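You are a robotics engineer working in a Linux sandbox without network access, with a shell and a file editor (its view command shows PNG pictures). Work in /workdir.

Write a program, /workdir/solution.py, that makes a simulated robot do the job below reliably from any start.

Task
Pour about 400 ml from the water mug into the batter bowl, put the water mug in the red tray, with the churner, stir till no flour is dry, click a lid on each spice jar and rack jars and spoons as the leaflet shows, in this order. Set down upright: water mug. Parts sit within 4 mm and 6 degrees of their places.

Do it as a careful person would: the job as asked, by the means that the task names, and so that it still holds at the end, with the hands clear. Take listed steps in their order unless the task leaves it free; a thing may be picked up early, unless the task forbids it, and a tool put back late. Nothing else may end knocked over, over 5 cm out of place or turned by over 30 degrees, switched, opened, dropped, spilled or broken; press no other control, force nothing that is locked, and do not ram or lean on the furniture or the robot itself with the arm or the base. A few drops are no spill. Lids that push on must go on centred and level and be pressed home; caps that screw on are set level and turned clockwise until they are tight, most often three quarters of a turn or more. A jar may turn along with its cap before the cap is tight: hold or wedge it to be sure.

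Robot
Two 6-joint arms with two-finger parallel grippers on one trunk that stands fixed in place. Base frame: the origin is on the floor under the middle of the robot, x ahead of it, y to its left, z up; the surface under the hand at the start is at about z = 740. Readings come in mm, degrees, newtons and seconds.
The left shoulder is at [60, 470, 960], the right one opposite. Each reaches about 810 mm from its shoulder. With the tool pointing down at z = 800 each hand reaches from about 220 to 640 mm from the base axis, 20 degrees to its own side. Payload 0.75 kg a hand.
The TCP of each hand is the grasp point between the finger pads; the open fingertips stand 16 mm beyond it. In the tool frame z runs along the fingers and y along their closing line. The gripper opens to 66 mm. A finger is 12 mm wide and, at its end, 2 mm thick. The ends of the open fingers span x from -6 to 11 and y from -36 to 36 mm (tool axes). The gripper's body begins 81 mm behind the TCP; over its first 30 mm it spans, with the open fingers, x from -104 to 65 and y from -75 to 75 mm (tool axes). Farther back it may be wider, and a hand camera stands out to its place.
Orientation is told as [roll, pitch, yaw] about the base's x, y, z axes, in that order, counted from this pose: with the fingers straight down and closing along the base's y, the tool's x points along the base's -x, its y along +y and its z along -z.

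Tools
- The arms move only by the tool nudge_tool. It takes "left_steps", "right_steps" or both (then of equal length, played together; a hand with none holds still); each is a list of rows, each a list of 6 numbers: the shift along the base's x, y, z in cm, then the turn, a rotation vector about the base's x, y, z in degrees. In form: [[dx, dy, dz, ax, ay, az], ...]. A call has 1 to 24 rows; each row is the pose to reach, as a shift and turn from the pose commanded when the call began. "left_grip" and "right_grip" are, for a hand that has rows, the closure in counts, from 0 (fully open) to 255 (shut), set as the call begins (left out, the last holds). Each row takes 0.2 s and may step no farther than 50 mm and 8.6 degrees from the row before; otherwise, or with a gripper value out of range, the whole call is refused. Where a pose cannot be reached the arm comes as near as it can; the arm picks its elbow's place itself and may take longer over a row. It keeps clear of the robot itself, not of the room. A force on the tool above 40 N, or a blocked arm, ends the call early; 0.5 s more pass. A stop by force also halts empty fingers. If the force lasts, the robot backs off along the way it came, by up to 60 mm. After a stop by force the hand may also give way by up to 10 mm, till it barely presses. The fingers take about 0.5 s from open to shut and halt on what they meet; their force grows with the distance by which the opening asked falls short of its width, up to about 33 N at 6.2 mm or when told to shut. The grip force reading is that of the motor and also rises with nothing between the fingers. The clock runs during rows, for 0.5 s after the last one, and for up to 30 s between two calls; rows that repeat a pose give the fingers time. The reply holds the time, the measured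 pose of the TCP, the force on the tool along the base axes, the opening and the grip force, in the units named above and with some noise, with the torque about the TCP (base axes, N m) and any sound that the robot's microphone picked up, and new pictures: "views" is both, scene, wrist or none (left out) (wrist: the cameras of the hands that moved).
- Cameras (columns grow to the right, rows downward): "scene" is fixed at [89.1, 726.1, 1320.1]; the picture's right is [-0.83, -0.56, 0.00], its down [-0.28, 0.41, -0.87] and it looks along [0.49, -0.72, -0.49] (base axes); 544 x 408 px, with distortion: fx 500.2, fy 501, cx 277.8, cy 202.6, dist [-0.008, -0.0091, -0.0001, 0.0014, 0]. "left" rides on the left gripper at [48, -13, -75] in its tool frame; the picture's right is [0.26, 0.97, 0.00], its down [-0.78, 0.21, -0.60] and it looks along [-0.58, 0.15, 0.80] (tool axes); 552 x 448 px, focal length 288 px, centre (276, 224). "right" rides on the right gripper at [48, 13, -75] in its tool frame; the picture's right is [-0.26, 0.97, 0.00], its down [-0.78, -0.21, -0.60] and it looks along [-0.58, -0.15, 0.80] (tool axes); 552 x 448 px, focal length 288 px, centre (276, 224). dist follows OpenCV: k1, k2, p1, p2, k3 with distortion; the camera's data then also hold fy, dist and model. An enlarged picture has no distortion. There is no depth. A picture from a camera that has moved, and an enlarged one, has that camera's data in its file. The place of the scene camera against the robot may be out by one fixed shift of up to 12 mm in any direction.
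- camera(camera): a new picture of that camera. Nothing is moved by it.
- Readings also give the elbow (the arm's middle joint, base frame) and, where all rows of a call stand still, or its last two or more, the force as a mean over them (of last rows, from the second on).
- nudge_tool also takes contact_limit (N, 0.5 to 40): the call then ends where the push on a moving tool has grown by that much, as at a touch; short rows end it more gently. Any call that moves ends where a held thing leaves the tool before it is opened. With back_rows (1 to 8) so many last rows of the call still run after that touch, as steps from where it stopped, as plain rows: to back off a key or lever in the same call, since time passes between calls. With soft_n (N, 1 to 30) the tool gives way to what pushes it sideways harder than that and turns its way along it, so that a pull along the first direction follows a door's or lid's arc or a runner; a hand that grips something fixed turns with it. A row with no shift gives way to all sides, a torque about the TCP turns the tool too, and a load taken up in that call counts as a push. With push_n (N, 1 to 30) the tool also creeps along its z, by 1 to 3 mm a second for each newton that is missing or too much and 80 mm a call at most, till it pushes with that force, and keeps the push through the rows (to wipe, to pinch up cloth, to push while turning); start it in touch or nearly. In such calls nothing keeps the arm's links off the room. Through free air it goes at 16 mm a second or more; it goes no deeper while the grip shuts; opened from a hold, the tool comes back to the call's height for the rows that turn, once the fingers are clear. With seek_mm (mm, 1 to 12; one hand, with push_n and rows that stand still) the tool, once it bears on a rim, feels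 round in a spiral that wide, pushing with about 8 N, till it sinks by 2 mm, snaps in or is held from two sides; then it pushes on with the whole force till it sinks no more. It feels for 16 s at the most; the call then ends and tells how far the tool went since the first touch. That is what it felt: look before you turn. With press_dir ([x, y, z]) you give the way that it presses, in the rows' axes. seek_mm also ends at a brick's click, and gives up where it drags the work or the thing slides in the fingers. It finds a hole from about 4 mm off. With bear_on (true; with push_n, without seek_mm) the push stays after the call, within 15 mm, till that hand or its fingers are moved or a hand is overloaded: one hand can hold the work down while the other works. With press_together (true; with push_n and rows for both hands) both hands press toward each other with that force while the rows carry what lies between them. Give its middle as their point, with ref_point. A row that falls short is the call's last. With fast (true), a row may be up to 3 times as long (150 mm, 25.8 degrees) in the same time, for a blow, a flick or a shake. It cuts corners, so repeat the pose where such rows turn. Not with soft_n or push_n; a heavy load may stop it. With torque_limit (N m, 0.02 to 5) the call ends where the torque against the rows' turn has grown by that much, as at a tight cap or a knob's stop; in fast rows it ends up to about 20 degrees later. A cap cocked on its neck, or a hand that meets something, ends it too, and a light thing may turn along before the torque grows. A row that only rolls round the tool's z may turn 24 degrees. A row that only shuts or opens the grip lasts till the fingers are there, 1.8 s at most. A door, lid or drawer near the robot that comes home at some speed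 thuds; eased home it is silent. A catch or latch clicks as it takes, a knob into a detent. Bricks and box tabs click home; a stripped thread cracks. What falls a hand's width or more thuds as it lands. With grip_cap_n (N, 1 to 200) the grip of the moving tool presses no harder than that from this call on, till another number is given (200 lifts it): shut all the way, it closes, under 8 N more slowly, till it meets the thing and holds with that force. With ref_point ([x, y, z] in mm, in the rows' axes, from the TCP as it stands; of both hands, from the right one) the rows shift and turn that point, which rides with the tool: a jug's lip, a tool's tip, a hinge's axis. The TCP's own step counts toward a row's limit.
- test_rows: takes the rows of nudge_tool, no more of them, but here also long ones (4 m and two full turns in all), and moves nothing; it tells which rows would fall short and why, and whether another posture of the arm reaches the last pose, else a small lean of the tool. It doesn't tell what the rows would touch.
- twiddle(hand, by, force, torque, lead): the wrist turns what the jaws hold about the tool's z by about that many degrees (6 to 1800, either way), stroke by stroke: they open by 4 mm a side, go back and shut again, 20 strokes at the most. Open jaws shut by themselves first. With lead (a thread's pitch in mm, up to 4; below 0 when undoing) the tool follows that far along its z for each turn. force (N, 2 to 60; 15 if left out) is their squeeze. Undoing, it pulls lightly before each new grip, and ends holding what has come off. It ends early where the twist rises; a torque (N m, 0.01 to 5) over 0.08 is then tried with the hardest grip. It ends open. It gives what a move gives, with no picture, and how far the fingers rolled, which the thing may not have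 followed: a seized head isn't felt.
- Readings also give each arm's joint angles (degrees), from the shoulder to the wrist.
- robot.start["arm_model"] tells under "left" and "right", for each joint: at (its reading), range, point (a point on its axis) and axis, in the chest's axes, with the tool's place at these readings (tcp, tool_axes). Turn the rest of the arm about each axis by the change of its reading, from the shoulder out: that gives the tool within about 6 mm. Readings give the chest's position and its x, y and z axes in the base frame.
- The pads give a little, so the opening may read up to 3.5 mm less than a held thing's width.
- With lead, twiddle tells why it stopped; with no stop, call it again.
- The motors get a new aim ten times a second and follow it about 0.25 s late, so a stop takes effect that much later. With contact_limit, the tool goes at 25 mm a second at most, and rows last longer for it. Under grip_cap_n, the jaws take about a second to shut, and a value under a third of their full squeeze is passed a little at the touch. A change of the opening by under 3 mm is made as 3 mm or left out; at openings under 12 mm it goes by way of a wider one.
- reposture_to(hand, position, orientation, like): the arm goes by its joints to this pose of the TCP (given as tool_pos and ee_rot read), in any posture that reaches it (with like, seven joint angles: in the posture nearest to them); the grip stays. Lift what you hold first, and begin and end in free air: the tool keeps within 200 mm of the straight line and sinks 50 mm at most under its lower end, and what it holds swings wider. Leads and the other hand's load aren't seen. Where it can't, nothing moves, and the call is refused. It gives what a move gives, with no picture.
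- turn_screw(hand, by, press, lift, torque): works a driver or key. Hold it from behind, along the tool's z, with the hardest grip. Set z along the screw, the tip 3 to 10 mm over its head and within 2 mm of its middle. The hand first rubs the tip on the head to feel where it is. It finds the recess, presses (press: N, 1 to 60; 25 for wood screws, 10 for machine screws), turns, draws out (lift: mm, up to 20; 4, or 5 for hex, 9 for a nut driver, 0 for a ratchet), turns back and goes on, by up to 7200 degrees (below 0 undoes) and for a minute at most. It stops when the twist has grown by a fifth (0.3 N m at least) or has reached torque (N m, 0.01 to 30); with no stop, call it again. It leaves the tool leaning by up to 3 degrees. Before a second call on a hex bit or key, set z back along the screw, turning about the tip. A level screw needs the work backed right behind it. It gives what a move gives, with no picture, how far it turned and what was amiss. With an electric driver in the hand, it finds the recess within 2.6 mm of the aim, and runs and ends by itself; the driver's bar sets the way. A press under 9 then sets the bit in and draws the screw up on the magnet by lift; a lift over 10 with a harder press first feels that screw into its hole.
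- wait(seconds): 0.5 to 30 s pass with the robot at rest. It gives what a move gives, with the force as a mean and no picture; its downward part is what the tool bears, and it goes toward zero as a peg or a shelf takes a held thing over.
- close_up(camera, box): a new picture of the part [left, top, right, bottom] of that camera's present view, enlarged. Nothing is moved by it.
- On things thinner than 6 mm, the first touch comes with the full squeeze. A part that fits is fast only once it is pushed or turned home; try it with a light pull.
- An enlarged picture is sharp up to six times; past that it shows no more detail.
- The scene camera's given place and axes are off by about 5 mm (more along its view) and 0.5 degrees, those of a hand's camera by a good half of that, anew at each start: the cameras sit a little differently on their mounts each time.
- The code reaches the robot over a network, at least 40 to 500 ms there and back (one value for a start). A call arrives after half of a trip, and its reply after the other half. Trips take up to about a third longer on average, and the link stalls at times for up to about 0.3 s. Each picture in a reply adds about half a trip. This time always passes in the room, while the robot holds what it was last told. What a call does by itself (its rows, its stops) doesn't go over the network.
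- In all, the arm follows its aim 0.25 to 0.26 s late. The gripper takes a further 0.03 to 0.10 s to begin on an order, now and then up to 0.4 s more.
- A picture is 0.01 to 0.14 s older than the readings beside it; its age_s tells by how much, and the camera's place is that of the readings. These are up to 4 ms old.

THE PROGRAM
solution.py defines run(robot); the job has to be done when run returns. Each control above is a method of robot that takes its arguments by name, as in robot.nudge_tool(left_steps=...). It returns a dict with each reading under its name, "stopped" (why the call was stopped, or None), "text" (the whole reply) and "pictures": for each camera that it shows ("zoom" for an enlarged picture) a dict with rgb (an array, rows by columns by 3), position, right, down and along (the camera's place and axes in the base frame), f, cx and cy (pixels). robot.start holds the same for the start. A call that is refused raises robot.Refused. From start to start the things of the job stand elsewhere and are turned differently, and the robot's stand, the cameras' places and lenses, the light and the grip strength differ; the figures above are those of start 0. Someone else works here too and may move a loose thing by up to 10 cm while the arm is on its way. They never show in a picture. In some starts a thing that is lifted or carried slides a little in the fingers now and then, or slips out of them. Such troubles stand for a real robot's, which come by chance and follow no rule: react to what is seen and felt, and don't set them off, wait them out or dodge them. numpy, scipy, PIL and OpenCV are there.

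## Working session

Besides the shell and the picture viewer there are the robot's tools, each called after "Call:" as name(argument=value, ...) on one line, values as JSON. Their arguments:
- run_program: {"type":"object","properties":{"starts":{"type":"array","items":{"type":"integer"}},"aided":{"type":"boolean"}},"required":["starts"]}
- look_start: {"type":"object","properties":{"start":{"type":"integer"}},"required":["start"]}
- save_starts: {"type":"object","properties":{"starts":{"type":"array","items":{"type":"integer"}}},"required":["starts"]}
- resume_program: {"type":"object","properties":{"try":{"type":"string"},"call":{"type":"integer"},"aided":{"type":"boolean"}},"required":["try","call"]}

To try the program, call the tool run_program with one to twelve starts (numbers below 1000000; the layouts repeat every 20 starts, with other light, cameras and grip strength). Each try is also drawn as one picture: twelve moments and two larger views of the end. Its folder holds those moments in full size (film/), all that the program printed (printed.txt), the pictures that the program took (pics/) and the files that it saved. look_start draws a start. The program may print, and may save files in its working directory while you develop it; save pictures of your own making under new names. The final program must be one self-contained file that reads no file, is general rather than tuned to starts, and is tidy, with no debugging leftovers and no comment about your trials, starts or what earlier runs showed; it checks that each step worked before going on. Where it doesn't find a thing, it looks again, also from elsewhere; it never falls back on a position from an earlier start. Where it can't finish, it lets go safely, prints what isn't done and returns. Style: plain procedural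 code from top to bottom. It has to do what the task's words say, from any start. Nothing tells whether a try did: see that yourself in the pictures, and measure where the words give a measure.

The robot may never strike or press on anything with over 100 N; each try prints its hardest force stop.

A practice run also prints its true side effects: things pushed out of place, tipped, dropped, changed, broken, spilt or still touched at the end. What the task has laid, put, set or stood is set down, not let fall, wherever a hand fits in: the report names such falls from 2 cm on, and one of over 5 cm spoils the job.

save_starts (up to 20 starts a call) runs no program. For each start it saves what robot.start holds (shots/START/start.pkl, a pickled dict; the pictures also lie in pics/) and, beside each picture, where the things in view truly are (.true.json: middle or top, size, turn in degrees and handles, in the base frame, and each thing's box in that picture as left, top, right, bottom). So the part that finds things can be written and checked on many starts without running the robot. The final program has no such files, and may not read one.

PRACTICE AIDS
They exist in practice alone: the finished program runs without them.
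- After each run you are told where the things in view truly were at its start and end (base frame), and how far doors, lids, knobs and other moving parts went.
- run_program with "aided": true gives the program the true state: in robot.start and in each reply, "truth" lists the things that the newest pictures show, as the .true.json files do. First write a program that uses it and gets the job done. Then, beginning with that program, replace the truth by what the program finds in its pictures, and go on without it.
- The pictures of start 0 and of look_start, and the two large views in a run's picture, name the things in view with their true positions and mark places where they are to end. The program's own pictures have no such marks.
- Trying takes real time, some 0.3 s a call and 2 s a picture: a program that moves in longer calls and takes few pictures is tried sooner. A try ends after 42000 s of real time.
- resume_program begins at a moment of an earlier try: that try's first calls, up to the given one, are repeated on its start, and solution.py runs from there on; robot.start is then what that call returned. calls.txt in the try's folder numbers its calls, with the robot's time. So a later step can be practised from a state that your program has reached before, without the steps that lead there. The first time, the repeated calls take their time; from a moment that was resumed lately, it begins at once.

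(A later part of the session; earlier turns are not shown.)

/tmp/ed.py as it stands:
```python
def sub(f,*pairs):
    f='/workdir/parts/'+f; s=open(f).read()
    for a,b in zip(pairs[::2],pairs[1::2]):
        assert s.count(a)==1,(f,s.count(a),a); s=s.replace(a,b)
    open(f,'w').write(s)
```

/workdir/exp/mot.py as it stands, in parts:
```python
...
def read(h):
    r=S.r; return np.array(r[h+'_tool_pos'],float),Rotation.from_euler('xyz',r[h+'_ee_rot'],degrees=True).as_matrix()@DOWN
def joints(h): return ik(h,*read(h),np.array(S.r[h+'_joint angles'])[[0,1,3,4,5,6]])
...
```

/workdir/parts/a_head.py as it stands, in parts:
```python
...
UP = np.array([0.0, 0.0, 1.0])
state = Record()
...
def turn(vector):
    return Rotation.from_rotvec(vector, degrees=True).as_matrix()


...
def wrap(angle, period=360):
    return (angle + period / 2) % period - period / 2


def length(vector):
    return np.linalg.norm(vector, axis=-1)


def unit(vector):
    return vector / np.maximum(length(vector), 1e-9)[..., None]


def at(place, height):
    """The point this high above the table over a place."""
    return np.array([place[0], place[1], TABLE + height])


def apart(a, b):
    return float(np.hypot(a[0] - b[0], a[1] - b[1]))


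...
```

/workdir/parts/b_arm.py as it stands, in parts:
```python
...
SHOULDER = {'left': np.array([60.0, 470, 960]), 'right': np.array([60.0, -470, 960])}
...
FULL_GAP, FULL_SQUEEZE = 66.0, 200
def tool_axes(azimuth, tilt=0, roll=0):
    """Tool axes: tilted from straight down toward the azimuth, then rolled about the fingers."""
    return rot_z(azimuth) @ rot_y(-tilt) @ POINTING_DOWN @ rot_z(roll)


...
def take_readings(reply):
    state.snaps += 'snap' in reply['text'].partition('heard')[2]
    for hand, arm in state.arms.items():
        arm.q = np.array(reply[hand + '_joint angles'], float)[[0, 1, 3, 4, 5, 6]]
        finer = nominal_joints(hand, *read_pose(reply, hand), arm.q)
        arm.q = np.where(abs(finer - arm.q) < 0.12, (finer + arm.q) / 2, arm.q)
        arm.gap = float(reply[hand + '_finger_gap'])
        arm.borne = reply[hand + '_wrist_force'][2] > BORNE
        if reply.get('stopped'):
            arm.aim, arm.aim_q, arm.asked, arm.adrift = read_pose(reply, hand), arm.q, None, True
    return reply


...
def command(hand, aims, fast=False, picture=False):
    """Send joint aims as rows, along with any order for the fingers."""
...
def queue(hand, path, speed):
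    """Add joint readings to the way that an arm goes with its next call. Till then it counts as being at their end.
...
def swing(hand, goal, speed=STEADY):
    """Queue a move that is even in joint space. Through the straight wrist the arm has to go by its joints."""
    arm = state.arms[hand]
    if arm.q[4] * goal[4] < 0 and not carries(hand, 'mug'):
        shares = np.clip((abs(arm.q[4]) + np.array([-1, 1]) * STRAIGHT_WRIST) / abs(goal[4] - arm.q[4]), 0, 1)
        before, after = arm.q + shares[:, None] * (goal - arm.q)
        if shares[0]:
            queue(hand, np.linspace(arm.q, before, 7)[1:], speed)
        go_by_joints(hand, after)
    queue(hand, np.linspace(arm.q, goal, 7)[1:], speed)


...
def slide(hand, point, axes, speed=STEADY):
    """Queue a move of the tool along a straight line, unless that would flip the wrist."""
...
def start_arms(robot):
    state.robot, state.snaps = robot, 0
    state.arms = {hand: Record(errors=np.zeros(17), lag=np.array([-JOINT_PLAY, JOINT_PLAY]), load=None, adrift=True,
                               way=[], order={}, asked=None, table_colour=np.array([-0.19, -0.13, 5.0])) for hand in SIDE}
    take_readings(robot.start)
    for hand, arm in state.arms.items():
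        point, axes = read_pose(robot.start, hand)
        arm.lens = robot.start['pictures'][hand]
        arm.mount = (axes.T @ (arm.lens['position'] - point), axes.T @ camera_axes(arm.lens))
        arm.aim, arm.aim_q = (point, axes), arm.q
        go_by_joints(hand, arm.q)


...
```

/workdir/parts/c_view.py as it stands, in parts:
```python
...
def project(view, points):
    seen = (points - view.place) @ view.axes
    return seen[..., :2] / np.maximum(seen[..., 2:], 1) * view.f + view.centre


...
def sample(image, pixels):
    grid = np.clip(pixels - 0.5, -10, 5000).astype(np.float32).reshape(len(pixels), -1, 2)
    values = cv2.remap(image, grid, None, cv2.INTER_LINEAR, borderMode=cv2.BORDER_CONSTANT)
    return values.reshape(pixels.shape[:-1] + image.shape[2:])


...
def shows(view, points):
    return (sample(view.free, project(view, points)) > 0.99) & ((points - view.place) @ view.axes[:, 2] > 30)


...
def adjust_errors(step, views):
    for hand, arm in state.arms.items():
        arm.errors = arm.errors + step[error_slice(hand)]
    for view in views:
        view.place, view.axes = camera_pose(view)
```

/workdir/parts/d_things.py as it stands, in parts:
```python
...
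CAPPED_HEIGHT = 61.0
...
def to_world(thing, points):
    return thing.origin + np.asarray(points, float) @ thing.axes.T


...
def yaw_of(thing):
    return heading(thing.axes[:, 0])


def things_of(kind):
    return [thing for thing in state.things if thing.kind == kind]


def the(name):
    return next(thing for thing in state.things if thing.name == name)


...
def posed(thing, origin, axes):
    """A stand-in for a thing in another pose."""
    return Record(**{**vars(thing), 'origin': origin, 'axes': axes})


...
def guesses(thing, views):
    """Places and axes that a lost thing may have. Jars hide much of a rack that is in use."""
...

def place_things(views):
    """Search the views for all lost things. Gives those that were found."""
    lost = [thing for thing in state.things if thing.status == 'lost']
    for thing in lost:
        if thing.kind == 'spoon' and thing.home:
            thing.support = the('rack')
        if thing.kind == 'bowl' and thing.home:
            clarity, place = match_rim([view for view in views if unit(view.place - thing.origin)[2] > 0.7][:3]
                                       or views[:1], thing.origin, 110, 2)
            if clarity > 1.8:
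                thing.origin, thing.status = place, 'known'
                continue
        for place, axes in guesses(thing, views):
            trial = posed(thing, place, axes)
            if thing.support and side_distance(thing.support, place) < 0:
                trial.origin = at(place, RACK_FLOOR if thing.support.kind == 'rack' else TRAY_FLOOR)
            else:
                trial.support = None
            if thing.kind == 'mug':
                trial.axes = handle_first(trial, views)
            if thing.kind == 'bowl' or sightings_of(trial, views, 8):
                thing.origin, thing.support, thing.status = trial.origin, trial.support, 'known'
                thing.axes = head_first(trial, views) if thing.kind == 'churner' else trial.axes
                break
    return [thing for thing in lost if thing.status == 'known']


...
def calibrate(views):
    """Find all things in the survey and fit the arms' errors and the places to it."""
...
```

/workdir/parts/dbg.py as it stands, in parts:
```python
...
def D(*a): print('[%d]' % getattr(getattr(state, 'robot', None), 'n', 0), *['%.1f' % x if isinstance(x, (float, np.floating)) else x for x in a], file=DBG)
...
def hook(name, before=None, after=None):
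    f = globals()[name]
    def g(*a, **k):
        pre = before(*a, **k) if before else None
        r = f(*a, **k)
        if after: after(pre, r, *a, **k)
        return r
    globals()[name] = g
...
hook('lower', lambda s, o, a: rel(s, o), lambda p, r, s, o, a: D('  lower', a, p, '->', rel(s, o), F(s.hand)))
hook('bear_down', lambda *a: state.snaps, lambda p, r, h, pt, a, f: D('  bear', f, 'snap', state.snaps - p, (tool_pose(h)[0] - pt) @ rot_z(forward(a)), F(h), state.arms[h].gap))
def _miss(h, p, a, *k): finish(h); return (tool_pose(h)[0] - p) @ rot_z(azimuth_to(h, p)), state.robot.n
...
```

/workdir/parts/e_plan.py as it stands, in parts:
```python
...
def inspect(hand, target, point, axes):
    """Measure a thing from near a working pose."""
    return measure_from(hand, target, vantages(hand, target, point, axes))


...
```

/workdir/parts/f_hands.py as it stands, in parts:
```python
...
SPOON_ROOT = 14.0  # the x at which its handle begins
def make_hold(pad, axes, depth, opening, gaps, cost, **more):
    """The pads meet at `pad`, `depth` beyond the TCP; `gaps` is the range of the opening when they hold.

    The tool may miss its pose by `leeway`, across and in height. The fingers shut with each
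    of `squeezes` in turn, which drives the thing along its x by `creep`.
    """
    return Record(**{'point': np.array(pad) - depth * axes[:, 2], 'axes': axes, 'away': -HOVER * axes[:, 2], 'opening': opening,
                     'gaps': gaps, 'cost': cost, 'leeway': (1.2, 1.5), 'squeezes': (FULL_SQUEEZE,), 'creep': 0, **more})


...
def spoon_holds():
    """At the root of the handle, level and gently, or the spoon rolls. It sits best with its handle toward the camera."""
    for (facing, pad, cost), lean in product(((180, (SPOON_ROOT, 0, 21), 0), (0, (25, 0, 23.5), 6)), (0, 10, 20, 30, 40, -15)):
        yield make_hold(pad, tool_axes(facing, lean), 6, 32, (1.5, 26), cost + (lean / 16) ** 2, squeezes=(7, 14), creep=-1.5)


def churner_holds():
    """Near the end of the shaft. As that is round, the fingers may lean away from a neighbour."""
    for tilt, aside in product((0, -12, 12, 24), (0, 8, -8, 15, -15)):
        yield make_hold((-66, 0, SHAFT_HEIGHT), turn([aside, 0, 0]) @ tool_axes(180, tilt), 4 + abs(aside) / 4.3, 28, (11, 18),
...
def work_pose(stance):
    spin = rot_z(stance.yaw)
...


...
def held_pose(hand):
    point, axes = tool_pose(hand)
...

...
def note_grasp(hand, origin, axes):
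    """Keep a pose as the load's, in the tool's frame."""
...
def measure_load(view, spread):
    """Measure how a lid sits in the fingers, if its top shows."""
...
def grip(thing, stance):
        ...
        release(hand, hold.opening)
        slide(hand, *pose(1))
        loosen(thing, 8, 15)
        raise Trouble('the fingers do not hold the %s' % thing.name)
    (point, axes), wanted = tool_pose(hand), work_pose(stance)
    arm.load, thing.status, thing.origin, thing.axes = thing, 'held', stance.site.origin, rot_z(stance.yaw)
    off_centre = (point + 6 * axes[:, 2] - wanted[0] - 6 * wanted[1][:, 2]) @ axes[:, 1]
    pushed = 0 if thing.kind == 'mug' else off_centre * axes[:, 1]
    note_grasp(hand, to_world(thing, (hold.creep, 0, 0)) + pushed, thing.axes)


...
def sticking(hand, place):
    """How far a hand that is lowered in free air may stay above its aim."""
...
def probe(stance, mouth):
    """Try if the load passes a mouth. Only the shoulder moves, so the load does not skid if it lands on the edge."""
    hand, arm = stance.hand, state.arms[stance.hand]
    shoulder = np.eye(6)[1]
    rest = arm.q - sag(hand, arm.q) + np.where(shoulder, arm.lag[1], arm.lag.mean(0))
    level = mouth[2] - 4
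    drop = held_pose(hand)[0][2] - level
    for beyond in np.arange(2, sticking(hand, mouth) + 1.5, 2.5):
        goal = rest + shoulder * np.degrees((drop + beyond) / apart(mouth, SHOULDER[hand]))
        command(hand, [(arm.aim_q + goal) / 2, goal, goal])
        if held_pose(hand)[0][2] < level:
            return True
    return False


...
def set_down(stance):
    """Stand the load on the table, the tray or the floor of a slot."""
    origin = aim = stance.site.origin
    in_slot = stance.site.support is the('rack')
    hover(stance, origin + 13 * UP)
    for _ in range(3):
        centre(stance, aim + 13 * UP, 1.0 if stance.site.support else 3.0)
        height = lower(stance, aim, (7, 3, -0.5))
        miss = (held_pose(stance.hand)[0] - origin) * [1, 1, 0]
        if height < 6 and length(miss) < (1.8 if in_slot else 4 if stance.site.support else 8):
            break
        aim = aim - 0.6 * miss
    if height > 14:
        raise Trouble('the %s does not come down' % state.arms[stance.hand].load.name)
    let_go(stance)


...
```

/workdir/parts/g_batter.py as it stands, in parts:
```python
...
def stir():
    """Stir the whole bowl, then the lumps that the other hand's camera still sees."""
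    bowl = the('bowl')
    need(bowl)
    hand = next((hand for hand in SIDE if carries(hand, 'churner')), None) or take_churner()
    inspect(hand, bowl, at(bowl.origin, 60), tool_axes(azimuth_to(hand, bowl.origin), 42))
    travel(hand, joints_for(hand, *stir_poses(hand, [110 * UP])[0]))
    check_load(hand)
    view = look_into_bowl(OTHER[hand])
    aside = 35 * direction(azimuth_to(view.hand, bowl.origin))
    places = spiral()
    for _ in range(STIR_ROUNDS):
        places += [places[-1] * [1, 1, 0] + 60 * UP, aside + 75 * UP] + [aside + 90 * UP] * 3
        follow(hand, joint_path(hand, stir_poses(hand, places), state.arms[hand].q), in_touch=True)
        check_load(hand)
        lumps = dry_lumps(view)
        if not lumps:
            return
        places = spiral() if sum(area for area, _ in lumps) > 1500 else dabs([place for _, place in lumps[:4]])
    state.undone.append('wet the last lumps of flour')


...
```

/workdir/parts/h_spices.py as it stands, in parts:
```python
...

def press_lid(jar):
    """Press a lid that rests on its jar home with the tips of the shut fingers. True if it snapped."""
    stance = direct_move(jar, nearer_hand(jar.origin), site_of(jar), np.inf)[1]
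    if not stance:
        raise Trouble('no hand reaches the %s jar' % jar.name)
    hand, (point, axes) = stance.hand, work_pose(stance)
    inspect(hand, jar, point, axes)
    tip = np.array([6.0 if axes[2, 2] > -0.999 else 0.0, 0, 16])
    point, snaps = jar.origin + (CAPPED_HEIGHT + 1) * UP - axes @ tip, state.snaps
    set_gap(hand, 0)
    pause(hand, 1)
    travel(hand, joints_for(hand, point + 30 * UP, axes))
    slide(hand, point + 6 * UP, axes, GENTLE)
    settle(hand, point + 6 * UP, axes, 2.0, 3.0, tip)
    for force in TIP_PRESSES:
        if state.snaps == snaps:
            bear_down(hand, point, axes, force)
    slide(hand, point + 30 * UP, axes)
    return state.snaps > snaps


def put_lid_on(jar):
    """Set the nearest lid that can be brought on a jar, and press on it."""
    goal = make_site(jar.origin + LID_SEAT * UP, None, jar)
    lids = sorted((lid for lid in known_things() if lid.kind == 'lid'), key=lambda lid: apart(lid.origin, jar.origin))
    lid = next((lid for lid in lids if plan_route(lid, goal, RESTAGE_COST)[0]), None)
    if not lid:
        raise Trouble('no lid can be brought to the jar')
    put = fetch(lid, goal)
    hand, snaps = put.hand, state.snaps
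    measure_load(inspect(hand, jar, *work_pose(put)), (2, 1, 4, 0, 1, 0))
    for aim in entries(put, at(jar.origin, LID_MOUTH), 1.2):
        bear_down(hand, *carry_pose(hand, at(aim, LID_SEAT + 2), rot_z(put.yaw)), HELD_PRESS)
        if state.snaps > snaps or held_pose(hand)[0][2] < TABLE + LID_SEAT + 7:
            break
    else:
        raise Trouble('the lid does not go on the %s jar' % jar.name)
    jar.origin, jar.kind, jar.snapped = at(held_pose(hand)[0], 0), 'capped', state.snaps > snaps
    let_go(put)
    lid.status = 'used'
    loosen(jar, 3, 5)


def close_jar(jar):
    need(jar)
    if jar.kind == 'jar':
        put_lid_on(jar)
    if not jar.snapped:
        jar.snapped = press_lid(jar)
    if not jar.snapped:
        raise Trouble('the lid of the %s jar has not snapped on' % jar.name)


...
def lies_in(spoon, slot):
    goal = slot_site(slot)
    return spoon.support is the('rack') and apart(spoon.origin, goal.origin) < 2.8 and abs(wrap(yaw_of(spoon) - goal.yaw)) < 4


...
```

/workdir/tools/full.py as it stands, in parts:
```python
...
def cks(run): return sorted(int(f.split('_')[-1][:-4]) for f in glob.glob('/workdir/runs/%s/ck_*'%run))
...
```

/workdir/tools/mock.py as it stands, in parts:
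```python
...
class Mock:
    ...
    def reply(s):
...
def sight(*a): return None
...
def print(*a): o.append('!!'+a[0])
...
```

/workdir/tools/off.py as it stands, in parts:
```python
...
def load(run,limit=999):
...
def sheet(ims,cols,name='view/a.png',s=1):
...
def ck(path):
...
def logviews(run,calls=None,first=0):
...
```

```bash
cd /workdir; python /tmp/sp2.py 029 | cut -c1-170; cat /tmp/rp.py | head -30; cat tools/mock.py | head -80
```

```text
102 tilt20 sw-9 c3.8 |  18.0 off [-4.9 -0. -0.5] | tilt20 sw-3 r653 | held [-0.  -1.4  0.4] 1.9 | moved [ 0.6 -1.4] -0.5 BAD
102 tilt20 sw-3 c3.4 |  20.1 off [-0.4 0. 1.4] | tilt20 sw-3 r653 | held [-2.  -1.1  2.7] 1.5 | moved [0.3 0.9] 1.4 
102 tilt20 sw97 c1.0 |  20.1 off [0.5 0.1 1. ] | tilt20 sw1 r652 | held [-1.3 -0.7  0.7] 1.9 | moved [ 0.  -0.2] 0.4 
103 tilt20 sw0 c0.0 |  20.3 off [0.3 0. 0.8] | tilt20 sw-17 r625 | held [-1.7 -0.1 -0. ] 2.2 | moved [ 0.9 -0.4] 0.9 
103 tilt20 sw-11 c0.0 |  18.7 off [-2. 0.1 -0.2] | tilt20 sw-12 r611 | held [-0.7  1.4  0.8] 2.3 | moved [0.7 0.3] -0.9 
105 tilt20 sw67 c1.0 |  19.0 off [-2.4 0.1 1.6] | tilt20 sw-19 r598 | held [ 1.3 -0.6 -0.4] 3.9 | moved [2.2 0.6] 1.1 BAD
105 tilt20 sw-19 c2.2 |  20.2 off [-1.9 0.1 -0.5] | tilt20 sw-19 r597 | held [ 0.9 -0.1  0.2] 1.1 | moved [ 2.5 -0.7] 2.2 BAD
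105 tilt20 sw-19 c2.1 |  19.6 off [-1.3 -0.1 0.4] | tilt20 sw-19 r597 | held [ 0.1 -1.1 -0.4] 2.3 | moved [ 1.7 -1.1] 1.9 
105 tilt10 sw-1 c0.0 |  20.2 off [-0.4 0.1 1.7] | tilt10 sw-14 r582 | held [ 1.3 -0.1 -1.1] 5.5 | moved [0.9 0.2] -0.2 
112 tilt20 sw0 c0.0 |  19.2 off [-0.2 0. 0.5] | tilt20 sw-17 r623 | held [ 1.   0.5 -0.2] 2.7 | moved [-0.4  0.1] 1.6 
112 tilt10 sw21 c0.0 |  17.1 off [-2. 0.1 1.6] | tilt10 sw-12 r609 | held [ 0.7  0.4 -1.1] 3. | moved [-0.5 -2.7] -0.5 
115 tilt20 sw90 c1.0 |  16.0 off [-1.6 -0. -1.9] | tilt20 sw-24 r596 | held [ 0.8  0.9 -1.6] 3.2 | moved [-4.2 -0.1] 0.2 BAD
115 tilt20 sw-24 c3.4 |  18.9 off [-0.5 -0.1 0.9] | tilt20 sw-24 r596 | held [ 0.9 -0.4 -1.7] 2.2 | moved [-0.6  0.1] 0.9 
115 tilt30 sw23 c2.4 |  19.2 off [-0.6 0. 1.6] | tilt30 sw-19 r576 | held [-2.4 -0.1  1.2] 1.7 | moved [-1.   0.3] 2.6 BAD
115 tilt0 sw-19 c0.4 |  16.3 off [-5.4 0.1 -7.7] | tilt0 sw-19 r576 | held [-1.6  0.4  0.9] 2.7 | moved [-2.9 -2.1] -0.9 BAD
115 tilt0 sw-19 c1.3 |  19.2 off [-2.5 -0.1 2.1] | tilt0 sw-19 r576 | held [-0.7 -0.9 -1.4] 1.5 | moved [1.2 0.1] -0.4 
117 tilt20 sw-142 c1.7 |  20.5 off [-1.5 0. 4.5] | tilt20 sw-23 r597 | held [ 0.1 -1.4 -0.2] 2.6 | moved [3.6 0. ] -1.0 BAD
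117 tilt20 sw-23 c2.8 |  19.5 off [ 1.4 -0.1 1.3] | tilt20 sw-23 r597 | held [-0.5 -1.  -0.4] 2.5 | moved [-0.7  3.1] 5.9 BAD
117 tilt20 sw-23 c0.8 |  20.5 off [ 1.5 -0. 1. ] | tilt20 sw-23 r597 | held [-1.3  0.7 -0.1] 2.6 | moved [ 0.1 -0.6] -0.6 
117 tilt20 sw0 c0.0 |  20.8 off [ 1.3 -0.1 1.5] | tilt20 sw-18 r577 | held [-0.9 -1.3  1.2] 1.8 | moved [-0.5  0.3] 0.3 
119 tilt20 sw103 c1.3 |  18.2 off [-2.6 0.1 2.8] | tilt20 sw-3 r659 | held [-0.8  0.5  0.3] 2.2 | moved [-0.4  0.3] 0.7 
119 tilt20 sw96 c2.5 |  16.8 off [-1.8 -0. -4.5] | tilt20 sw0 r659 | held [-0.3 -0.9  1.7] 2. | moved [-1.9  0.6] 0.7 
120 tilt20 sw0 c0.0 |  18.8 off [1.1 0. 0.7] | tilt20 sw-12 r641 | held [-0.1 -1.2 -0.6] 3.3 | moved [-0.5  0.3] 2.4 
120 tilt10 sw-3 c0.0 |  19.2 off [ 1.1 -0.1 0.4] | tilt10 sw-7 r631 | held [-0.4 -0.3 -0.7] 2.7 | moved [-0.5  0.5] 1.2 
124 tilt20 sw0 c0.0 |  19.8 off [-0.6 0.1 -0.2] | tilt20 sw-26 r598 | held [ 0.6 -0.1  0.3] 1.4 | moved [0.3 0.7] -0.2 
124 tilt0 sw46 c0.2 |  20.2 off [-0.5 0.1 2.4] | tilt0 sw-21 r577 | held [-0.9 -0.3  0.2] 2. | moved [1.8 0.2] -0.1 
127 tilt20 sw42 c1.1 |  17.4 off [-4.3 -0.2 -2.4] | tilt20 sw-20 r601 | held [-1.  -0.4 -0.6] 3.2 | moved [-0.3  1.9] 3.1 
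127 tilt0 sw12 c0.0 |  19.2 off [-2.9 0. -2.8] | tilt0 sw-15 r584 | held [ 0.5 -1.  -0.9] 3.8 | moved [ 1.1 -0.6] -0.0 
128 tilt20 sw-83 c1.4 |  17.9 off [-2.2 0. -3.2] | tilt20 sw-22 r606 | held [-1.6 -0.3  1.7] 1.5 | moved [-1.2 -0.8] -4.2 BAD
128 tilt20 sw-22 c4.1 |  19.2 off [ 0.6 -0.1 0.6] | tilt20 sw-22 r607 | held [-0.4 -0.3 -0.2] 2. | moved [0.4 1.8] 0.3 
128 tilt0 sw-37 c0.1 |  18.8 off [-0.5 0. -0.8] | tilt0 sw-17 r589 | held [-2.  -0.2  2.3] 2.8 | moved [-1.9 -1.6] -2.2 
133 tilt20 sw-143 c1.8 |  18.8 off [-1. -0.1 -1.4] | tilt20 sw-19 r615 | held [ 0.1 -0.5  1. ] 2.1 | moved [-1.5 -0.1] -0.6 
133 tilt20 sw-3 c0.0 |  20.6 off [ 0.4 -0.1 -0. ] | tilt20 sw-14 r599 | held [0.3 0.6 0.2] 4.3 | moved [ 0.4 -1. ] -1.1 
029 33 [-0.4 -0.3  0.1 -0.  -0.   0.4] [1.  0.7 1.1 1.5 1.1 1.7] [-0.4 -0.3  0.   0.   0.1  0.3]
import pickle,glob,sys,numpy as np
np.set_printoptions(precision=0,suppress=True,linewidth=200)
dts=[]
for f in sorted(glob.glob('/workdir/runs/%s_*/log.pkl'%sys.argv[1])):
    st,LOG=pickle.load(open(f,'rb')); last=st
    for i,(n,k,d) in enumerate(LOG):
        if n=='reposture_to' and i>2:
            h=k['hand']; q0=np.delete(last[h+'_joint angles'],2); q1=np.delete(k['like'],2)
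            if d is None or abs(np.delete(d[h+'_joint angles'],2)-q1).max()>2.5: print(f.split('/')[-2][9:],i+1,h[0],q0,'->',q1,np.array(last[h+'_tool_pos']),np.array(k['position']), d and np.delete(d[h+'_joint angles'],2))
            if d: dts.append((d['t']-last['t'],abs(q1-q0).max(),np.linalg.norm(np.array(k['position'])-last[h+'_tool_pos'])))
        if d and 'left_tool_pos' in d: last=d
dts=np.array(dts); np.set_printoptions(precision=2); print(len(dts),dts.mean(0)); print(dts[np.argsort(dts[:,1])][::6].T)
# ideal-arm mock with stubbed vision: catches errors, counts rows/calls/cpu per phase.  mock.py [-v] layouts...
exec(open('/workdir/tools/full.py').read())
import collections, cProfile, pstats
V='-v' in sys.argv; PROF='-p' in sys.argv; args=[int(a) for a in sys.argv[1:] if a[0]!='-']
class Mock:
    class Refused(Exception): pass
    def __init__(s): s.pose={h:a.aim for h,a in state.arms.items()}; s.gap={h:66. for h in SIDE}; s.t=0; s.calls=0; s.rows=0; s.minroom=99; s.q={h:a.q for h,a in state.arms.items()}; s.snap=False
    def reply(s):
        r=dict(text='heard: snap' if s.snap else '',stopped=None,pictures=dict(left=None,right=None)); s.snap=False
        for h,a in state.arms.items():
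            q=nominal_joints(h,*s.pose[h],s.q[h]); q=q+sag(h,q); s.q[h]=q; p,R=nominal_pose(h,q)
            r.update({h+'_joint angles':np.insert(q,2,0),h+'_tool_pos':p,h+'_ee_rot':Rotation.from_matrix(R@POINTING_DOWN).as_euler('xyz',degrees=True),h+'_finger_gap':s.gap[h],h+'_wrist_force':[0,0,0]})
        return r
    def nudge_tool(s,**k):
        h='left' if 'left_steps' in k else 'right'; rows=np.array(k[h+'_steps']); assert 0<len(rows)<=24; p,R=s.pose[h]; m=3 if k.get('fast') else 1; last=(p,R)
        for row in rows:
            now=(p+10*row[:3],turn(row[3:])@R); assert length(now[0]-last[0])<50*m and length(turn_vector(now[1]@last[1].T))<8.6*m; last=now
        s.pose[h]=last; s.t+=.2*len(rows)+.7; s.calls+=1; s.rows+=len(rows)
        if h+'_grip' in k:
            g=66*(1-k[h+'_grip']/255); s.t+=.25
            s.gap[h]={'lid':47,'capped':47,'jar':41,'spoon':17,'churner':14,'mug':5}[s.want.kind] if g==0 and s.want else g
        if V: _print('   ',h[0],len(rows),'fast' if m>1 else '',k.get(h+'_grip',''),k.get('views',''),(last[0]-[0,0,740]).round())
        return s.reply()
    def reposture_to(s,hand,position,orientation,like): s.t+=1.5; o.append('X'); s.pose[hand]=(np.array(position),Rotation.from_euler('xyz',orientation,degrees=True).as_matrix()@POINTING_DOWN); s.q[hand]=np.delete(like,2); return s.reply()
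    want=None
JOINT_PLAY=JOINT_PLAY*0.01
def make_view(hand,p): a=state.arms[hand]; return blank_view(hand,a.q,a.lens)
def measure(v,t): return True
def sight(*a): return None
def enlarge(v,*a): return v
def dry_lumps(v): return []
def water_line(v,m): return (10 if state.pours else 103),1
def survey(): pass
_grip=grip
def grip(t,s): state.robot.want=t; o.append('%s:%s'%(t.name[:3]+t.name[-1],S(s).replace(' ','').replace('tilt',''))); _grip(t,s); state.robot.want=None
def bear_down(h,p,a,f): state.robot.snap=True; step_to(h,p,a); state.robot.t+=.8
_push=push
def push(t,line):
    if t.kind=='rack':
        hole=min(HOLES.values(),key=lambda h:apart(h,line[0])); way=unit((line[-1]-line[0])*[1,1,0]); pull=(apart(line[-1],line[0])-HOOK_PLAY)*way@t.axes.T; g=drawn(t,hole,pull); new=g.origin,g.axes
    elif len(line)!=12:
        way=unit((line[-1]-line[0])*[1,1,0])@t.axes.T; A=rot_z(heading(way)+180-15); new=to_world(t,(-32,0,0))+90*way+A@[32,0,0],A
    else:
        e=heading(line[1]-SPOON_HEEL)-heading(line[0]-SPOON_HEEL); angle=round(e*11-24*np.sign(e)); foot=to_world(t,SPOON_HEEL); new=foot+rot_z(angle)@(t.origin-foot),rot_z(angle)@t.axes
    state.moved=(t,new); o.append('PUSH'+t.name[0]+t.name[-1]); _push(t,line)
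def find_lost():
    if state.moved: t,(t.origin,t.axes)=state.moved; t.status='known'; state.moved=None; finish('left'); finish('right')
def start_arms(r): pass
def list_things(): pass
_print=print
def print(*a): o.append('!!'+a[0])
_attempt=attempt
def attempt(w,*a):
    R=state.robot; t,c,n,r=R.t,time.process_time(),R.calls,R.rows
    if V: _print('==',w)
    key=w.split()[0]+('spoon' if w.startswith('rack spoon') else 'churner' if 'churner' in w else '')
    slow=key in('close','rack','rackspoon','putchurner','take')
    if key=='stir': o.append('\n  ||')
    if PROF and slow: P.enable()
    x=_attempt(w,*a)
    if PROF: P.disable()
    if slow: T[key]+=np.array([R.t-t,R.calls-n,R.rows-r,time.process_time()-c])
    return x
P=cProfile.Profile(); _run=run
for L in args or sorted(RUNS):
    surveyed(RUNS[L]); leaf=state.leaflet; o=[]; T=collections.defaultdict(lambda:np.zeros(4)); state.moved=None
    for a in state.arms.values(): a.way,a.order,a.asked,a.lag,a.borne=[],{},None,np.zeros((2,6)),False
    def survey(): state.leaflet=leaf
    state.robot=Mock(); _run(state.robot)
    s=' '.join(o); pre,post=s.split('||')
    _print(L,pre if '-a' in sys.argv else ' '.join(x if x[0] in'!P' or ':' not in x else x.split(':')[0]+x.split(':')[1][0] for x in pre.split()),'||',post if '-a' in sys.argv else ' '.join(x for x in post.split() if ':r' not in x),'n%d'%post.count(':'),{k:v.round().astype(int).tolist() for k,v in T.items()} if '-t' in sys.argv else '',sum(T.values()).round(),flush=True)
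if PROF: pstats.Stats(P).sort_stats('cumulative').print_stats(22)
```

```bash
cd /workdir; ls exp view | head -80; ls runs/027_start80 runs/027_start80/film | head -50; grep -n "def spiral" -A14 old9/g_batter.py; grep -n "def stir" -A32 old9/g_batter.py | tail -45
```

```text
exp:
dry.py
e1.py
e10.py
e11.py
e12.py
e13.py
e14.py
e2.py
e20.py
e21.py
e3.py
e30.py
e31.py
e4.py
e5.py
e6.py
e7.py
e8.py
e9.py
kin.py
lib0.py
mot.py
mugx.py

view:
a.png
b.png
left_0.png
left_12.png
left_18.png
left_6.png
m.png
right_0.png
right_12.png
right_18.png
right_6.png
scene_0.png
scene_12.png
scene_18.png
scene_6.png
runs/027_start80:
calls.txt
ck_110.pkl
ck_148.pkl
ck_2.pkl
ck_203.pkl
ck_55.pkl
dbg.txt
film
film.png
log.pkl
pics
printed.txt
solution.py

runs/027_start80/film:
00_0s.png
01_25s.png
02_52s.png
03_69s.png
04_92s.png
05_121s.png
06_182s.png
07_234s.png
08_291s.png
09_342s.png
10_428s.png
11_518s.png
177-
178-def swirl(hand):
179-    """Stir outward from the middle, so that the head passes through all the floating flour."""
180-    turns = np.arange(0, 12, 1 / 14)
181-    radii = np.interp(turns, [0, 0.5, 5, 10, 12], [0, 12, 40, STIR_RADIUS, STIR_RADIUS])
182-    places = [(0, 0, 80), (0, 0, 50)] + list(zip(radii, 360 * turns, np.interp(radii, [45, 56], [28, 33]))) \
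183-        + [(35, 0, 36), (10, 0, 45), (0, 0, 70)]
184-    follow(hand, joint_path(hand, stir_poses(hand, places), state.arms[hand].q), in_touch=True)
185-    follow(hand, joint_path(hand, stir_poses(hand, [(0, 0, 70)] * 8 + [(0, 0, 90), (0, 0, 110)]), state.arms[hand].q))
186-
187-
188-def dry_flour(hand):
189-    """The share of the batter's surface that is still white."""
190-    bowl = the('bowl')
191-    set_gap(hand, FULL_GAP)
192-    spots = np.stack(np.meshgrid(*[np.arange(-BATTER_RADIUS, BATTER_RADIUS)] * 2, [BATTER_LEVEL]), -1)[:, :, 0]
193-    inside, shares = length(spots[..., :2]) < BATTER_RADIUS, []
194-    for swerve in (-20, 20):
195-        poses = [eye_pose(hand, at(bowl.origin, 45), 270, azimuth_to(hand, bowl.origin) + swerve, tilt) for tilt in range(0, 40, 6)]
196-        travel(hand, min(poses, key=lambda q: strain(q) + abs(q[1] + q[2] + q[4] - 180) / 10))
197-        view = take_view(hand)
198-        if not measure(view, bowl):
199-            lose(bowl)
200-        view = enlarge(view, at(bowl.origin, BATTER_LEVEL), 85)
201-        colours = sample(view.colour, project(view, bowl.origin + spots))
--
207:def stir():
208-    churner, bowl = the('churner'), the('bowl')
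209-    need(churner, bowl)
210-    picks = stances_at(churner, site_of(churner), HOLDS['churner'])
211-    picks = [pick for pick in picks if apart(SHOULDER[pick.hand], bowl.origin) < 745]
212-    if not picks:
213-        raise Trouble('no hand reaches both the churner and the bowl')
214-    hand = picks[0].hand
215-    pick_up(churner, picks[0])
216-    inspect(hand, bowl, at(bowl.origin, 60), tool_axes(azimuth_to(hand, bowl.origin), 42))
217-    travel(hand, joints_for(hand, *stir_poses(hand, [(0, 0, 110)])[0]))
218-    check_load(hand)
219-    swirl(hand)
220-    put_aside(hand)
221-    inspect(hand, churner, *work_pose(picks[0]))
222-    share = dry_flour(hand)
223-    if share > 0.01:
224-        raise Trouble('dry flour still covers %d%% of the batter' % round(100 * share))
225-
```

```bash
cd /workdir; cat tools/off.py | head -40; cat > /tmp/bw.py <<'E'
exec(open('/workdir/tools/full.py').read())
ims=[]
for run in sorted(glob.glob('/workdir/runs/027_*')):
    st,log=pickle.load(open(run+'/log.pkl','rb'))
    z=[(i,d) for i,(n,k,d) in enumerate(log) if d and d.get('pictures') and i>150]
    print(run[-7:],len(log),[(i+1,int(d.get('t',0)),list(d['pictures'])[0][0]) for i,d in z][-14:])
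E
python /tmp/bw.py; cat runs/027_start80/printed.txt | tail -20
```

```text
# offline helpers: exec this, then load(run)
import pickle,json,sys,glob,time
for _f in sorted(glob.glob('/workdir/parts/[a-c]_*.py'))+sorted(glob.glob('/workdir/parts/d_*.py')): exec(compile(open(_f).read(),_f,'exec'))
np.set_printoptions(precision=2, suppress=True, linewidth=200)
def dec(p): return dict(p,rgb=cv2.imdecode(p['rgb'],1)) if p['rgb'].ndim<3 else p
class Fake:
    def __init__(s,st): s.start=st
    def reposture_to(s,**k): return s.start
def load(run,limit=999):
    st,log=pickle.load(open(f'/workdir/runs/{run}/log.pkl','rb')); start_arms(Fake(st)); state.views=[]; state.things=[]; state.table_colour={}
    truth={}
    for t in st.get('truth',[]): truth[(t['name'],tuple(t.get('centre',t.get('top'))))]=t
    for n,k,r in log:
        if 'left_tool_pos' in r: take_readings(r)
        for t in r.get('truth',[]): truth[(t['name'],tuple(t.get('centre',t.get('top'))))]=t
        if n=='camera' and k['camera']!='scene' and len(state.views)<limit: state.views.append(make_view(k['camera'],dec(r['pictures'][k['camera']])))
    state.log=log
    return list(truth.values())
def show(v,items=(),up=1,mask=False):
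    im=np.clip(v.rgb,0,255); im=255*(im/255)**.8
    if mask: im=im+(1-v.free)[...,None]*[0,0,90]
    im=cv2.resize(np.clip(im,0,255).astype(np.uint8)[...,::-1],None,fx=up,fy=up,interpolation=cv2.INTER_CUBIC)
    for u,col,r in items:
        for x in u:
            if np.abs(x).max()<5000: cv2.circle(im,(int((x[0]*up-.5)*8),int((x[1]*up-.5)*8)),int(r*8),col,-1,cv2.LINE_AA,3)
    return im
def sheet(ims,cols,name='view/a.png',s=1):
    H=max(i.shape[0] for i in ims); W=max(i.shape[1] for i in ims); o=np.zeros((-(-len(ims)//cols)*H,cols*W,3),np.uint8)
    for k,i in enumerate(ims): o[k//cols*H:k//cols*H+i.shape[0],k%cols*W:k%cols*W+i.shape[1]]=i
    cv2.imwrite('/workdir/'+name,cv2.resize(o,None,fx=s,fy=s,interpolation=cv2.INTER_AREA))
def ck(path):
    n,d=pickle.load(open('/workdir/runs/'+path+'.pkl','rb')); vars(state).update(d); return n
def logviews(run,calls=None,first=0):
    st,log=pickle.load(open(f'/workdir/runs/{run}/log.pkl','rb')); V={}
    for i,(n,k,r) in enumerate(log):
        if r is None: continue
        if 'left_tool_pos' in r: take_readings(r)
        if calls is None or first+i+1 in calls:
            for h,p in (r.get('pictures') or {}).items():
                if h in SIDE: V[first+i+1]=make_view(h,dec(p))
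start80 241 [(155, 326, 'l'), (165, 341, 'l'), (166, 0, 'z'), (193, 418, 'l'), (195, 421, 'l'), (199, 430, 'l'), (201, 435, 'l'), (203, 441, 'l'), (207, 450, 'l'), (211, 457, 'l'), (219, 467, 'l'), (226, 483, 'l'), (230, 491, 'l'), (239, 510, 'r')]
start81 226 [(153, 376, 'l'), (156, 381, 'l'), (165, 399, 'l'), (166, 0, 'z'), (193, 484, 'l'), (195, 487, 'l'), (201, 502, 'l'), (204, 509, 'l'), (207, 517, 'l'), (215, 540, 'r'), (217, 544, 'r'), (223, 554, 'r')]
start82 230 [(165, 0, 'z'), (192, 467, 'l'), (195, 472, 'l'), (198, 479, 'l'), (199, 0, 'z'), (200, 0, 'z'), (203, 486, 'l'), (204, 0, 'z'), (205, 0, 'z'), (208, 495, 'l'), (210, 498, 'l'), (213, 504, 'l'), (221, 520, 'l'), (222, 0, 'z')]
start83 224 [(165, 390, 'l'), (166, 0, 'z'), (192, 473, 'l'), (194, 476, 'l'), (199, 490, 'l'), (201, 495, 'l'), (203, 501, 'l'), (211, 524, 'r'), (213, 529, 'r'), (215, 532, 'r'), (217, 537, 'r'), (219, 540, 'r'), (221, 545, 'r'), (223, 549, 'r')]
start85 226 [(152, 334, 'l'), (153, 0, 'z'), (179, 411, 'l'), (181, 414, 'l'), (186, 424, 'l'), (188, 430, 'l'), (190, 435, 'l'), (197, 456, 'r'), (199, 459, 'r'), (204, 466, 'r'), (207, 471, 'r'), (208, 472, 'r'), (225, 496, 'r')]
start86 232 [(156, 349, 'l'), (160, 354, 'l'), (167, 368, 'l'), (168, 0, 'z'), (193, 445, 'l'), (195, 448, 'l'), (200, 460, 'l'), (202, 465, 'l'), (204, 470, 'l'), (208, 480, 'l'), (210, 483, 'l'), (215, 491, 'l'), (218, 496, 'l'), (219, 497, 'l')]
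start89 227 [(176, 405, 'l'), (178, 408, 'l'), (182, 418, 'l'), (184, 423, 'l'), (186, 428, 'l'), (194, 449, 'r'), (196, 452, 'r'), (201, 459, 'r'), (204, 463, 'r'), (205, 464, 'r'), (221, 487, 'r')]
start92 242 [(166, 342, 'l'), (167, 0, 'z'), (196, 421, 'l'), (198, 424, 'l'), (203, 435, 'l'), (205, 440, 'l'), (207, 445, 'l'), (210, 454, 'l'), (212, 457, 'l'), (217, 464, 'l'), (220, 469, 'l'), (221, 470, 'l'), (238, 502, 'r'), (240, 504, 'r')]
start93 229 [(156, 368, 'l'), (157, 0, 'z'), (183, 449, 'l'), (185, 451, 'l'), (190, 464, 'l'), (192, 470, 'l'), (195, 476, 'l'), (203, 500, 'r'), (205, 502, 'r'), (210, 510, 'r'), (213, 516, 'r'), (214, 518, 'r')]
start94 233 [(154, 375, 'l'), (165, 395, 'l'), (166, 0, 'z'), (192, 478, 'l'), (194, 481, 'l'), (199, 494, 'l'), (201, 500, 'l'), (203, 506, 'l'), (207, 519, 'l'), (209, 522, 'l'), (214, 531, 'l'), (217, 537, 'l'), (218, 538, 'l')]
start97 242 [(159, 342, 'l'), (160, 0, 'z'), (186, 418, 'l'), (188, 420, 'l'), (193, 432, 'l'), (195, 437, 'l'), (197, 442, 'l'), (201, 452, 'l'), (203, 454, 'l'), (208, 461, 'l'), (211, 467, 'l'), (212, 468, 'l'), (227, 489, 'l'), (242, 518, 'r')]
start98 249 [(157, 330, 'l'), (169, 348, 'l'), (170, 0, 'z'), (196, 423, 'l'), (198, 426, 'l'), (203, 437, 'l'), (205, 442, 'l'), (207, 447, 'l'), (211, 457, 'l'), (213, 460, 'l'), (218, 467, 'l'), (221, 471, 'l'), (222, 472, 'l'), (237, 493, 'l')]
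CRASH
```

```bash
cd /workdir; cat > /tmp/bw.py <<'E'
exec(open('/workdir/tools/full.py').read())
ims=[]
for run in sorted(glob.glob('/workdir/runs/027_*')):
    run=run.split('/')[-1]; ck(run+'/ck_%d'%cks(run)[-1]); b=the('bowl').origin
    V=logviews(run,range(176,260)); best=None
    spots = np.stack(np.meshgrid(*[np.arange(-100, 100,.7)] * 2, [42]), -1)[:, :, 0]
    for c,v in V.items():
        s=shows(v,b+spots).mean()*unit(v.place-b)[2]**2/ (length(v.place-b)/400)**.5
        if best is None or s>best[0]: best=(s,c,v)
    v=best[2]; im=np.clip(sample(v.rgb,project(v,b+spots)),0,255).astype(np.uint8)[...,::-1].copy(); cv2.putText(im,run[-2:]+' c%d'%best[1],(3,15),0,.5,(0,0,255),1); ims.append(im)
sheet(ims,4)
E
python /tmp/bw.py
```

```text
(no output)
```

View /workdir/view/a.png

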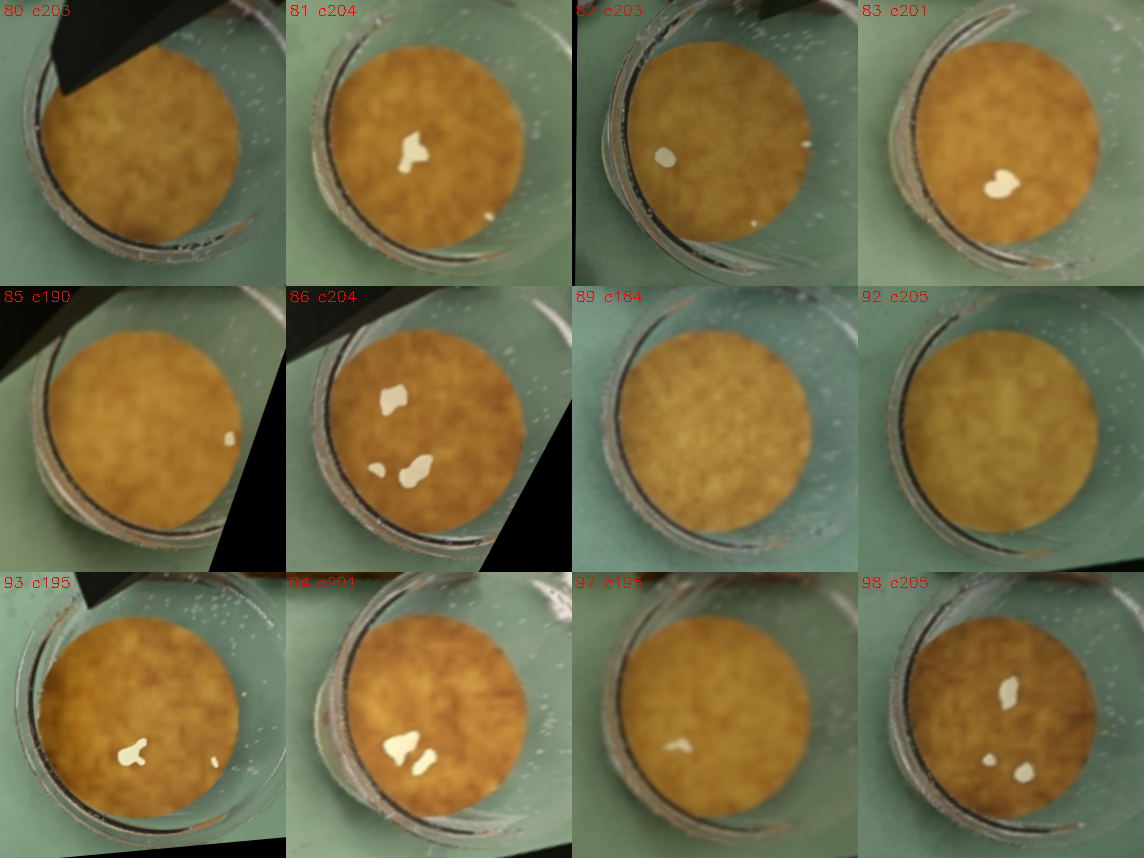

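```bash
cd /workdir; cp -r parts old10; cat > /tmp/ed1.py <<'E'
exec(open('/workdir/tools/ed.py').read())
sub('b_arm.py',
"""    state.snaps += 'snap' in reply['text'].partition('heard')[2]
""",
"""    if state.lidded and 'snap' in reply['text'].partition('heard')[2]:
        state.lidded.snapped = True
""",
"state.robot, state.snaps = robot, 0", "state.robot, state.lidded = robot, None",
"""    \"\"\"Queue a move that is even in joint space. Through the straight wrist the arm has to go by its joints.\"\"\"
""",
"""    \"\"\"Queue a move that is even in joint space. Through the straight wrist the arm has to go by its joints, untwisted.\"\"\"
""",
"""        if shares[0]:
            queue(""",
"""        after[[3, 5]] += (after[3] - np.clip(after[3], -15, 15)) * np.array([-1, 1])
        if shares[0]:
            queue(""")
sub('h_spices.py',
"""    \"\"\"Press a lid that rests on its jar home with the tips of the shut fingers. True if it snapped.\"\"\"
""",
"""    \"\"\"Press a lid that rests on its jar home with the tips of the shut fingers, unless it snaps as it is let go.\"\"\"
""",
"""    inspect(hand, jar, point, axes)
    tip = np""",
"""    inspect(hand, jar, point, axes)
    if jar.snapped:
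        return
    state.lidded = jar
    tip = np""",
"point, snaps = jar.origin + (CAPPED_HEIGHT + 1) * UP - axes @ tip, state.snaps", "point = jar.origin + (CAPPED_HEIGHT + 1) * UP - axes @ tip",
"        if state.snaps == snaps:\n", "        if not jar.snapped:\n",
"    slide(hand, point + 30 * UP, axes)\n    return state.snaps > snaps\n", "    slide(hand, point + 30 * UP, axes)\n",
"""    hand, snaps = put.hand, state.snaps
    measure_load(inspect(hand, jar, *work_pose(put)), (2, 1, 4, 0, 1, 0))
""",
"""    hand = put.hand
    measure_load(inspect(hand, jar, *work_pose(put)), (2, 1, 4, 0, 1, 0))
    state.lidded = jar
""",
"if state.snaps > snaps or held", "if jar.snapped or held",
"jar.origin, jar.kind, jar.snapped = at(held_pose(hand)[0], 0), 'capped', state.snaps > snaps", "jar.origin, jar.kind = at(held_pose(hand)[0], 0), 'capped'",
"        jar.snapped = press_lid(jar)\n", "        press_lid(jar)\n",
"< 2.8 and abs(wrap(yaw_of(spoon) - goal.yaw)) < 4", "< 3.1 and abs(wrap(yaw_of(spoon) - goal.yaw)) < 4.6")
sub('f_hands.py',
"""    drop = held_pose(hand)[0][2] - level
    for beyond in np.arange(2, sticking(hand, mouth) + 1.5, 2.5):
        goal = rest + shoulder * np.degrees((drop + beyond) / apart(mouth, SHOULDER[hand]))
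        command(hand, [(arm.aim_q + goal) / 2, goal, goal])
        if held_pose(hand)[0][2] < level:
            return True
    return False
""",
"""    drop = held_pose(hand)[0][2] - level + sticking(hand, mouth) + 0.5
    goal = rest + shoulder * np.degrees(drop / apart(mouth, SHOULDER[hand]))
    command(hand, [arm.aim_q + share * (goal - arm.aim_q) for share in (0.4, 0.75, 1, 1)])
    return held_pose(hand)[0][2] < level
""",
"""The fingers shut with each
    of `squeezes` in turn, which drives the thing along its x by `creep`.
""", """The fingers shut with each of `squeezes` in turn.
""",
"'squeezes': (FULL_SQUEEZE,), 'creep': 0, **more", "'squeezes': (FULL_SQUEEZE,), **more",
"""    \"\"\"At the root of the handle, level and gently, or the spoon rolls. It sits best with its handle toward the camera.\"\"\"
    for (facing, pad, cost), lean in product(((180, (SPOON_ROOT, 0, 21), 0), (0, (25, 0, 23.5), 6)), (0, 10, 20, 30, 40, -15)):
        yield make_hold(pad, tool_axes(facing, lean), 6, 32, (1.5, 26), cost + (lean / 16) ** 2, squeezes=(7, 14), creep=-1.5)
""",
"""    \"\"\"At the root of the handle, level and gently, or the spoon rolls. It sits best with its handle toward the camera.

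    The handle tapers, so a spoon that has crept out of the fingers leaves an opening of less than `snug`.
    \"\"\"
    for facing, pad, snug, cost in ((180, (SPOON_ROOT, 0, 21), 21.0, 0), (0, (25, 0, 23.5), 18.5, 6)):
        for lean in (0, 10, 20, 30, 40, -15):
            yield make_hold(pad, tool_axes(facing, lean), 6, 32, (1.5, 26), cost + (lean / 16) ** 2, squeezes=(7, 14), snug=snug)
""",
"""    note_grasp(hand, to_world(thing, (hold.creep, 0, 0)) + pushed, thing.axes)""",
"""    crept = 0.75 * (arm.gap - hold.snug) if thing.kind == 'spoon' else 0
    note_grasp(hand, to_world(thing, (crept, 0, 0)) + pushed, thing.axes)""")
sub('d_things.py',
"    for _ in range(3):\n        score, place, yaw = search", "    for _ in range(5 if thing.name == 'salt' else 3):\n        score, place, yaw = search",
"""def place_things(views):""",
"""def looks_like_lid(place, views):
    \"\"\"The salt jar and a glinting lid are alike in colour, but only a lid shows its round top alike to all sides.\"\"\"
    lid = posed(things_of('lid')[0], place, np.eye(3))
    fits = [sight(view, lid, (8, 8, 4, 0, 0, 4)) for view in views if unit(view.place - place)[2] > 0.5]
    return np.mean([fit.match for fit in fits if fit and fit.shown > 0.5] or [0]) > 0.75


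def place_things(views):""",
"""        for place, axes in guesses(thing, views):
            trial""",
"""        for place, axes in guesses(thing, views):
            if thing.name == 'salt' and looks_like_lid(place, views):
                continue
            trial""")
sub('g_batter.py', "aside + 75 * UP] + [aside + 90 * UP] * 3", "aside + 80 * UP] + [aside + 108 * UP] * 3")
sub('dbg.py', "hook('bear_down', lambda *a: state.snaps, lambda p, r, h, pt, a, f: D('  bear', f, 'snap', state.snaps - p,", "hook('bear_down', None, lambda p, r, h, pt, a, f: D('  bear', f, 'snap', int(state.lidded.snapped),")
E
python /tmp/ed1.py; sed -i "s/^def start_arms(r): pass/def start_arms(r): state.lidded=None/" tools/mock.py
cat > /tmp/ev2.py <<'E'
exec(open('/workdir/tools/full.py').read())
for run in sys.argv[1:]:
    run=run.split('/')[-1]; n=ck(run+'/ck_%d'%cks(run)[1]); state.lidded=None; old={t.name:t.origin for t in state.things}
    V=list(logviews(run,range(1,n+1)).values())
    for a in state.arms.values(): a.errors=np.zeros(17)
    adjust_errors(np.zeros(34),V); t=time.time(); calibrate(V)
    print(run,len(V),[t.name for t in state.things if t.status!='known'],'salt',the('salt').origin[:2],'was',old['salt'][:2],'%.0fs'%(time.time()-t),flush=True)
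E
python /tmp/ev2.py 029_start128 029_start105 029_start102; python tools/mock.py 0 7
```

```text
029_start128 20 [] salt [308.3   67.34] was [ 240.23 -338.74] 29s
029_start105 20 [] salt [ 512.38 -200.18] was [ 512.28 -200.1 ] 28s
029_start102 20 [] salt [ 570.49 -269.87] was [ 570.48 -269.67] 27s
0 muggl muggl lid4r lid5l lid6r saltr PUSHrk PUSHs1 saltr PUSHs2 || chur:l0sw-51c0.1r517 X X X X X X PUSHs2 !!All done. n15  [250. 131. 680.   3.]
7 muggl muggl lid6r PUSHs1 || chur:l0sw-39c0.1r466 X X X X !!All done. n15  [232. 125. 632.   2.]
```

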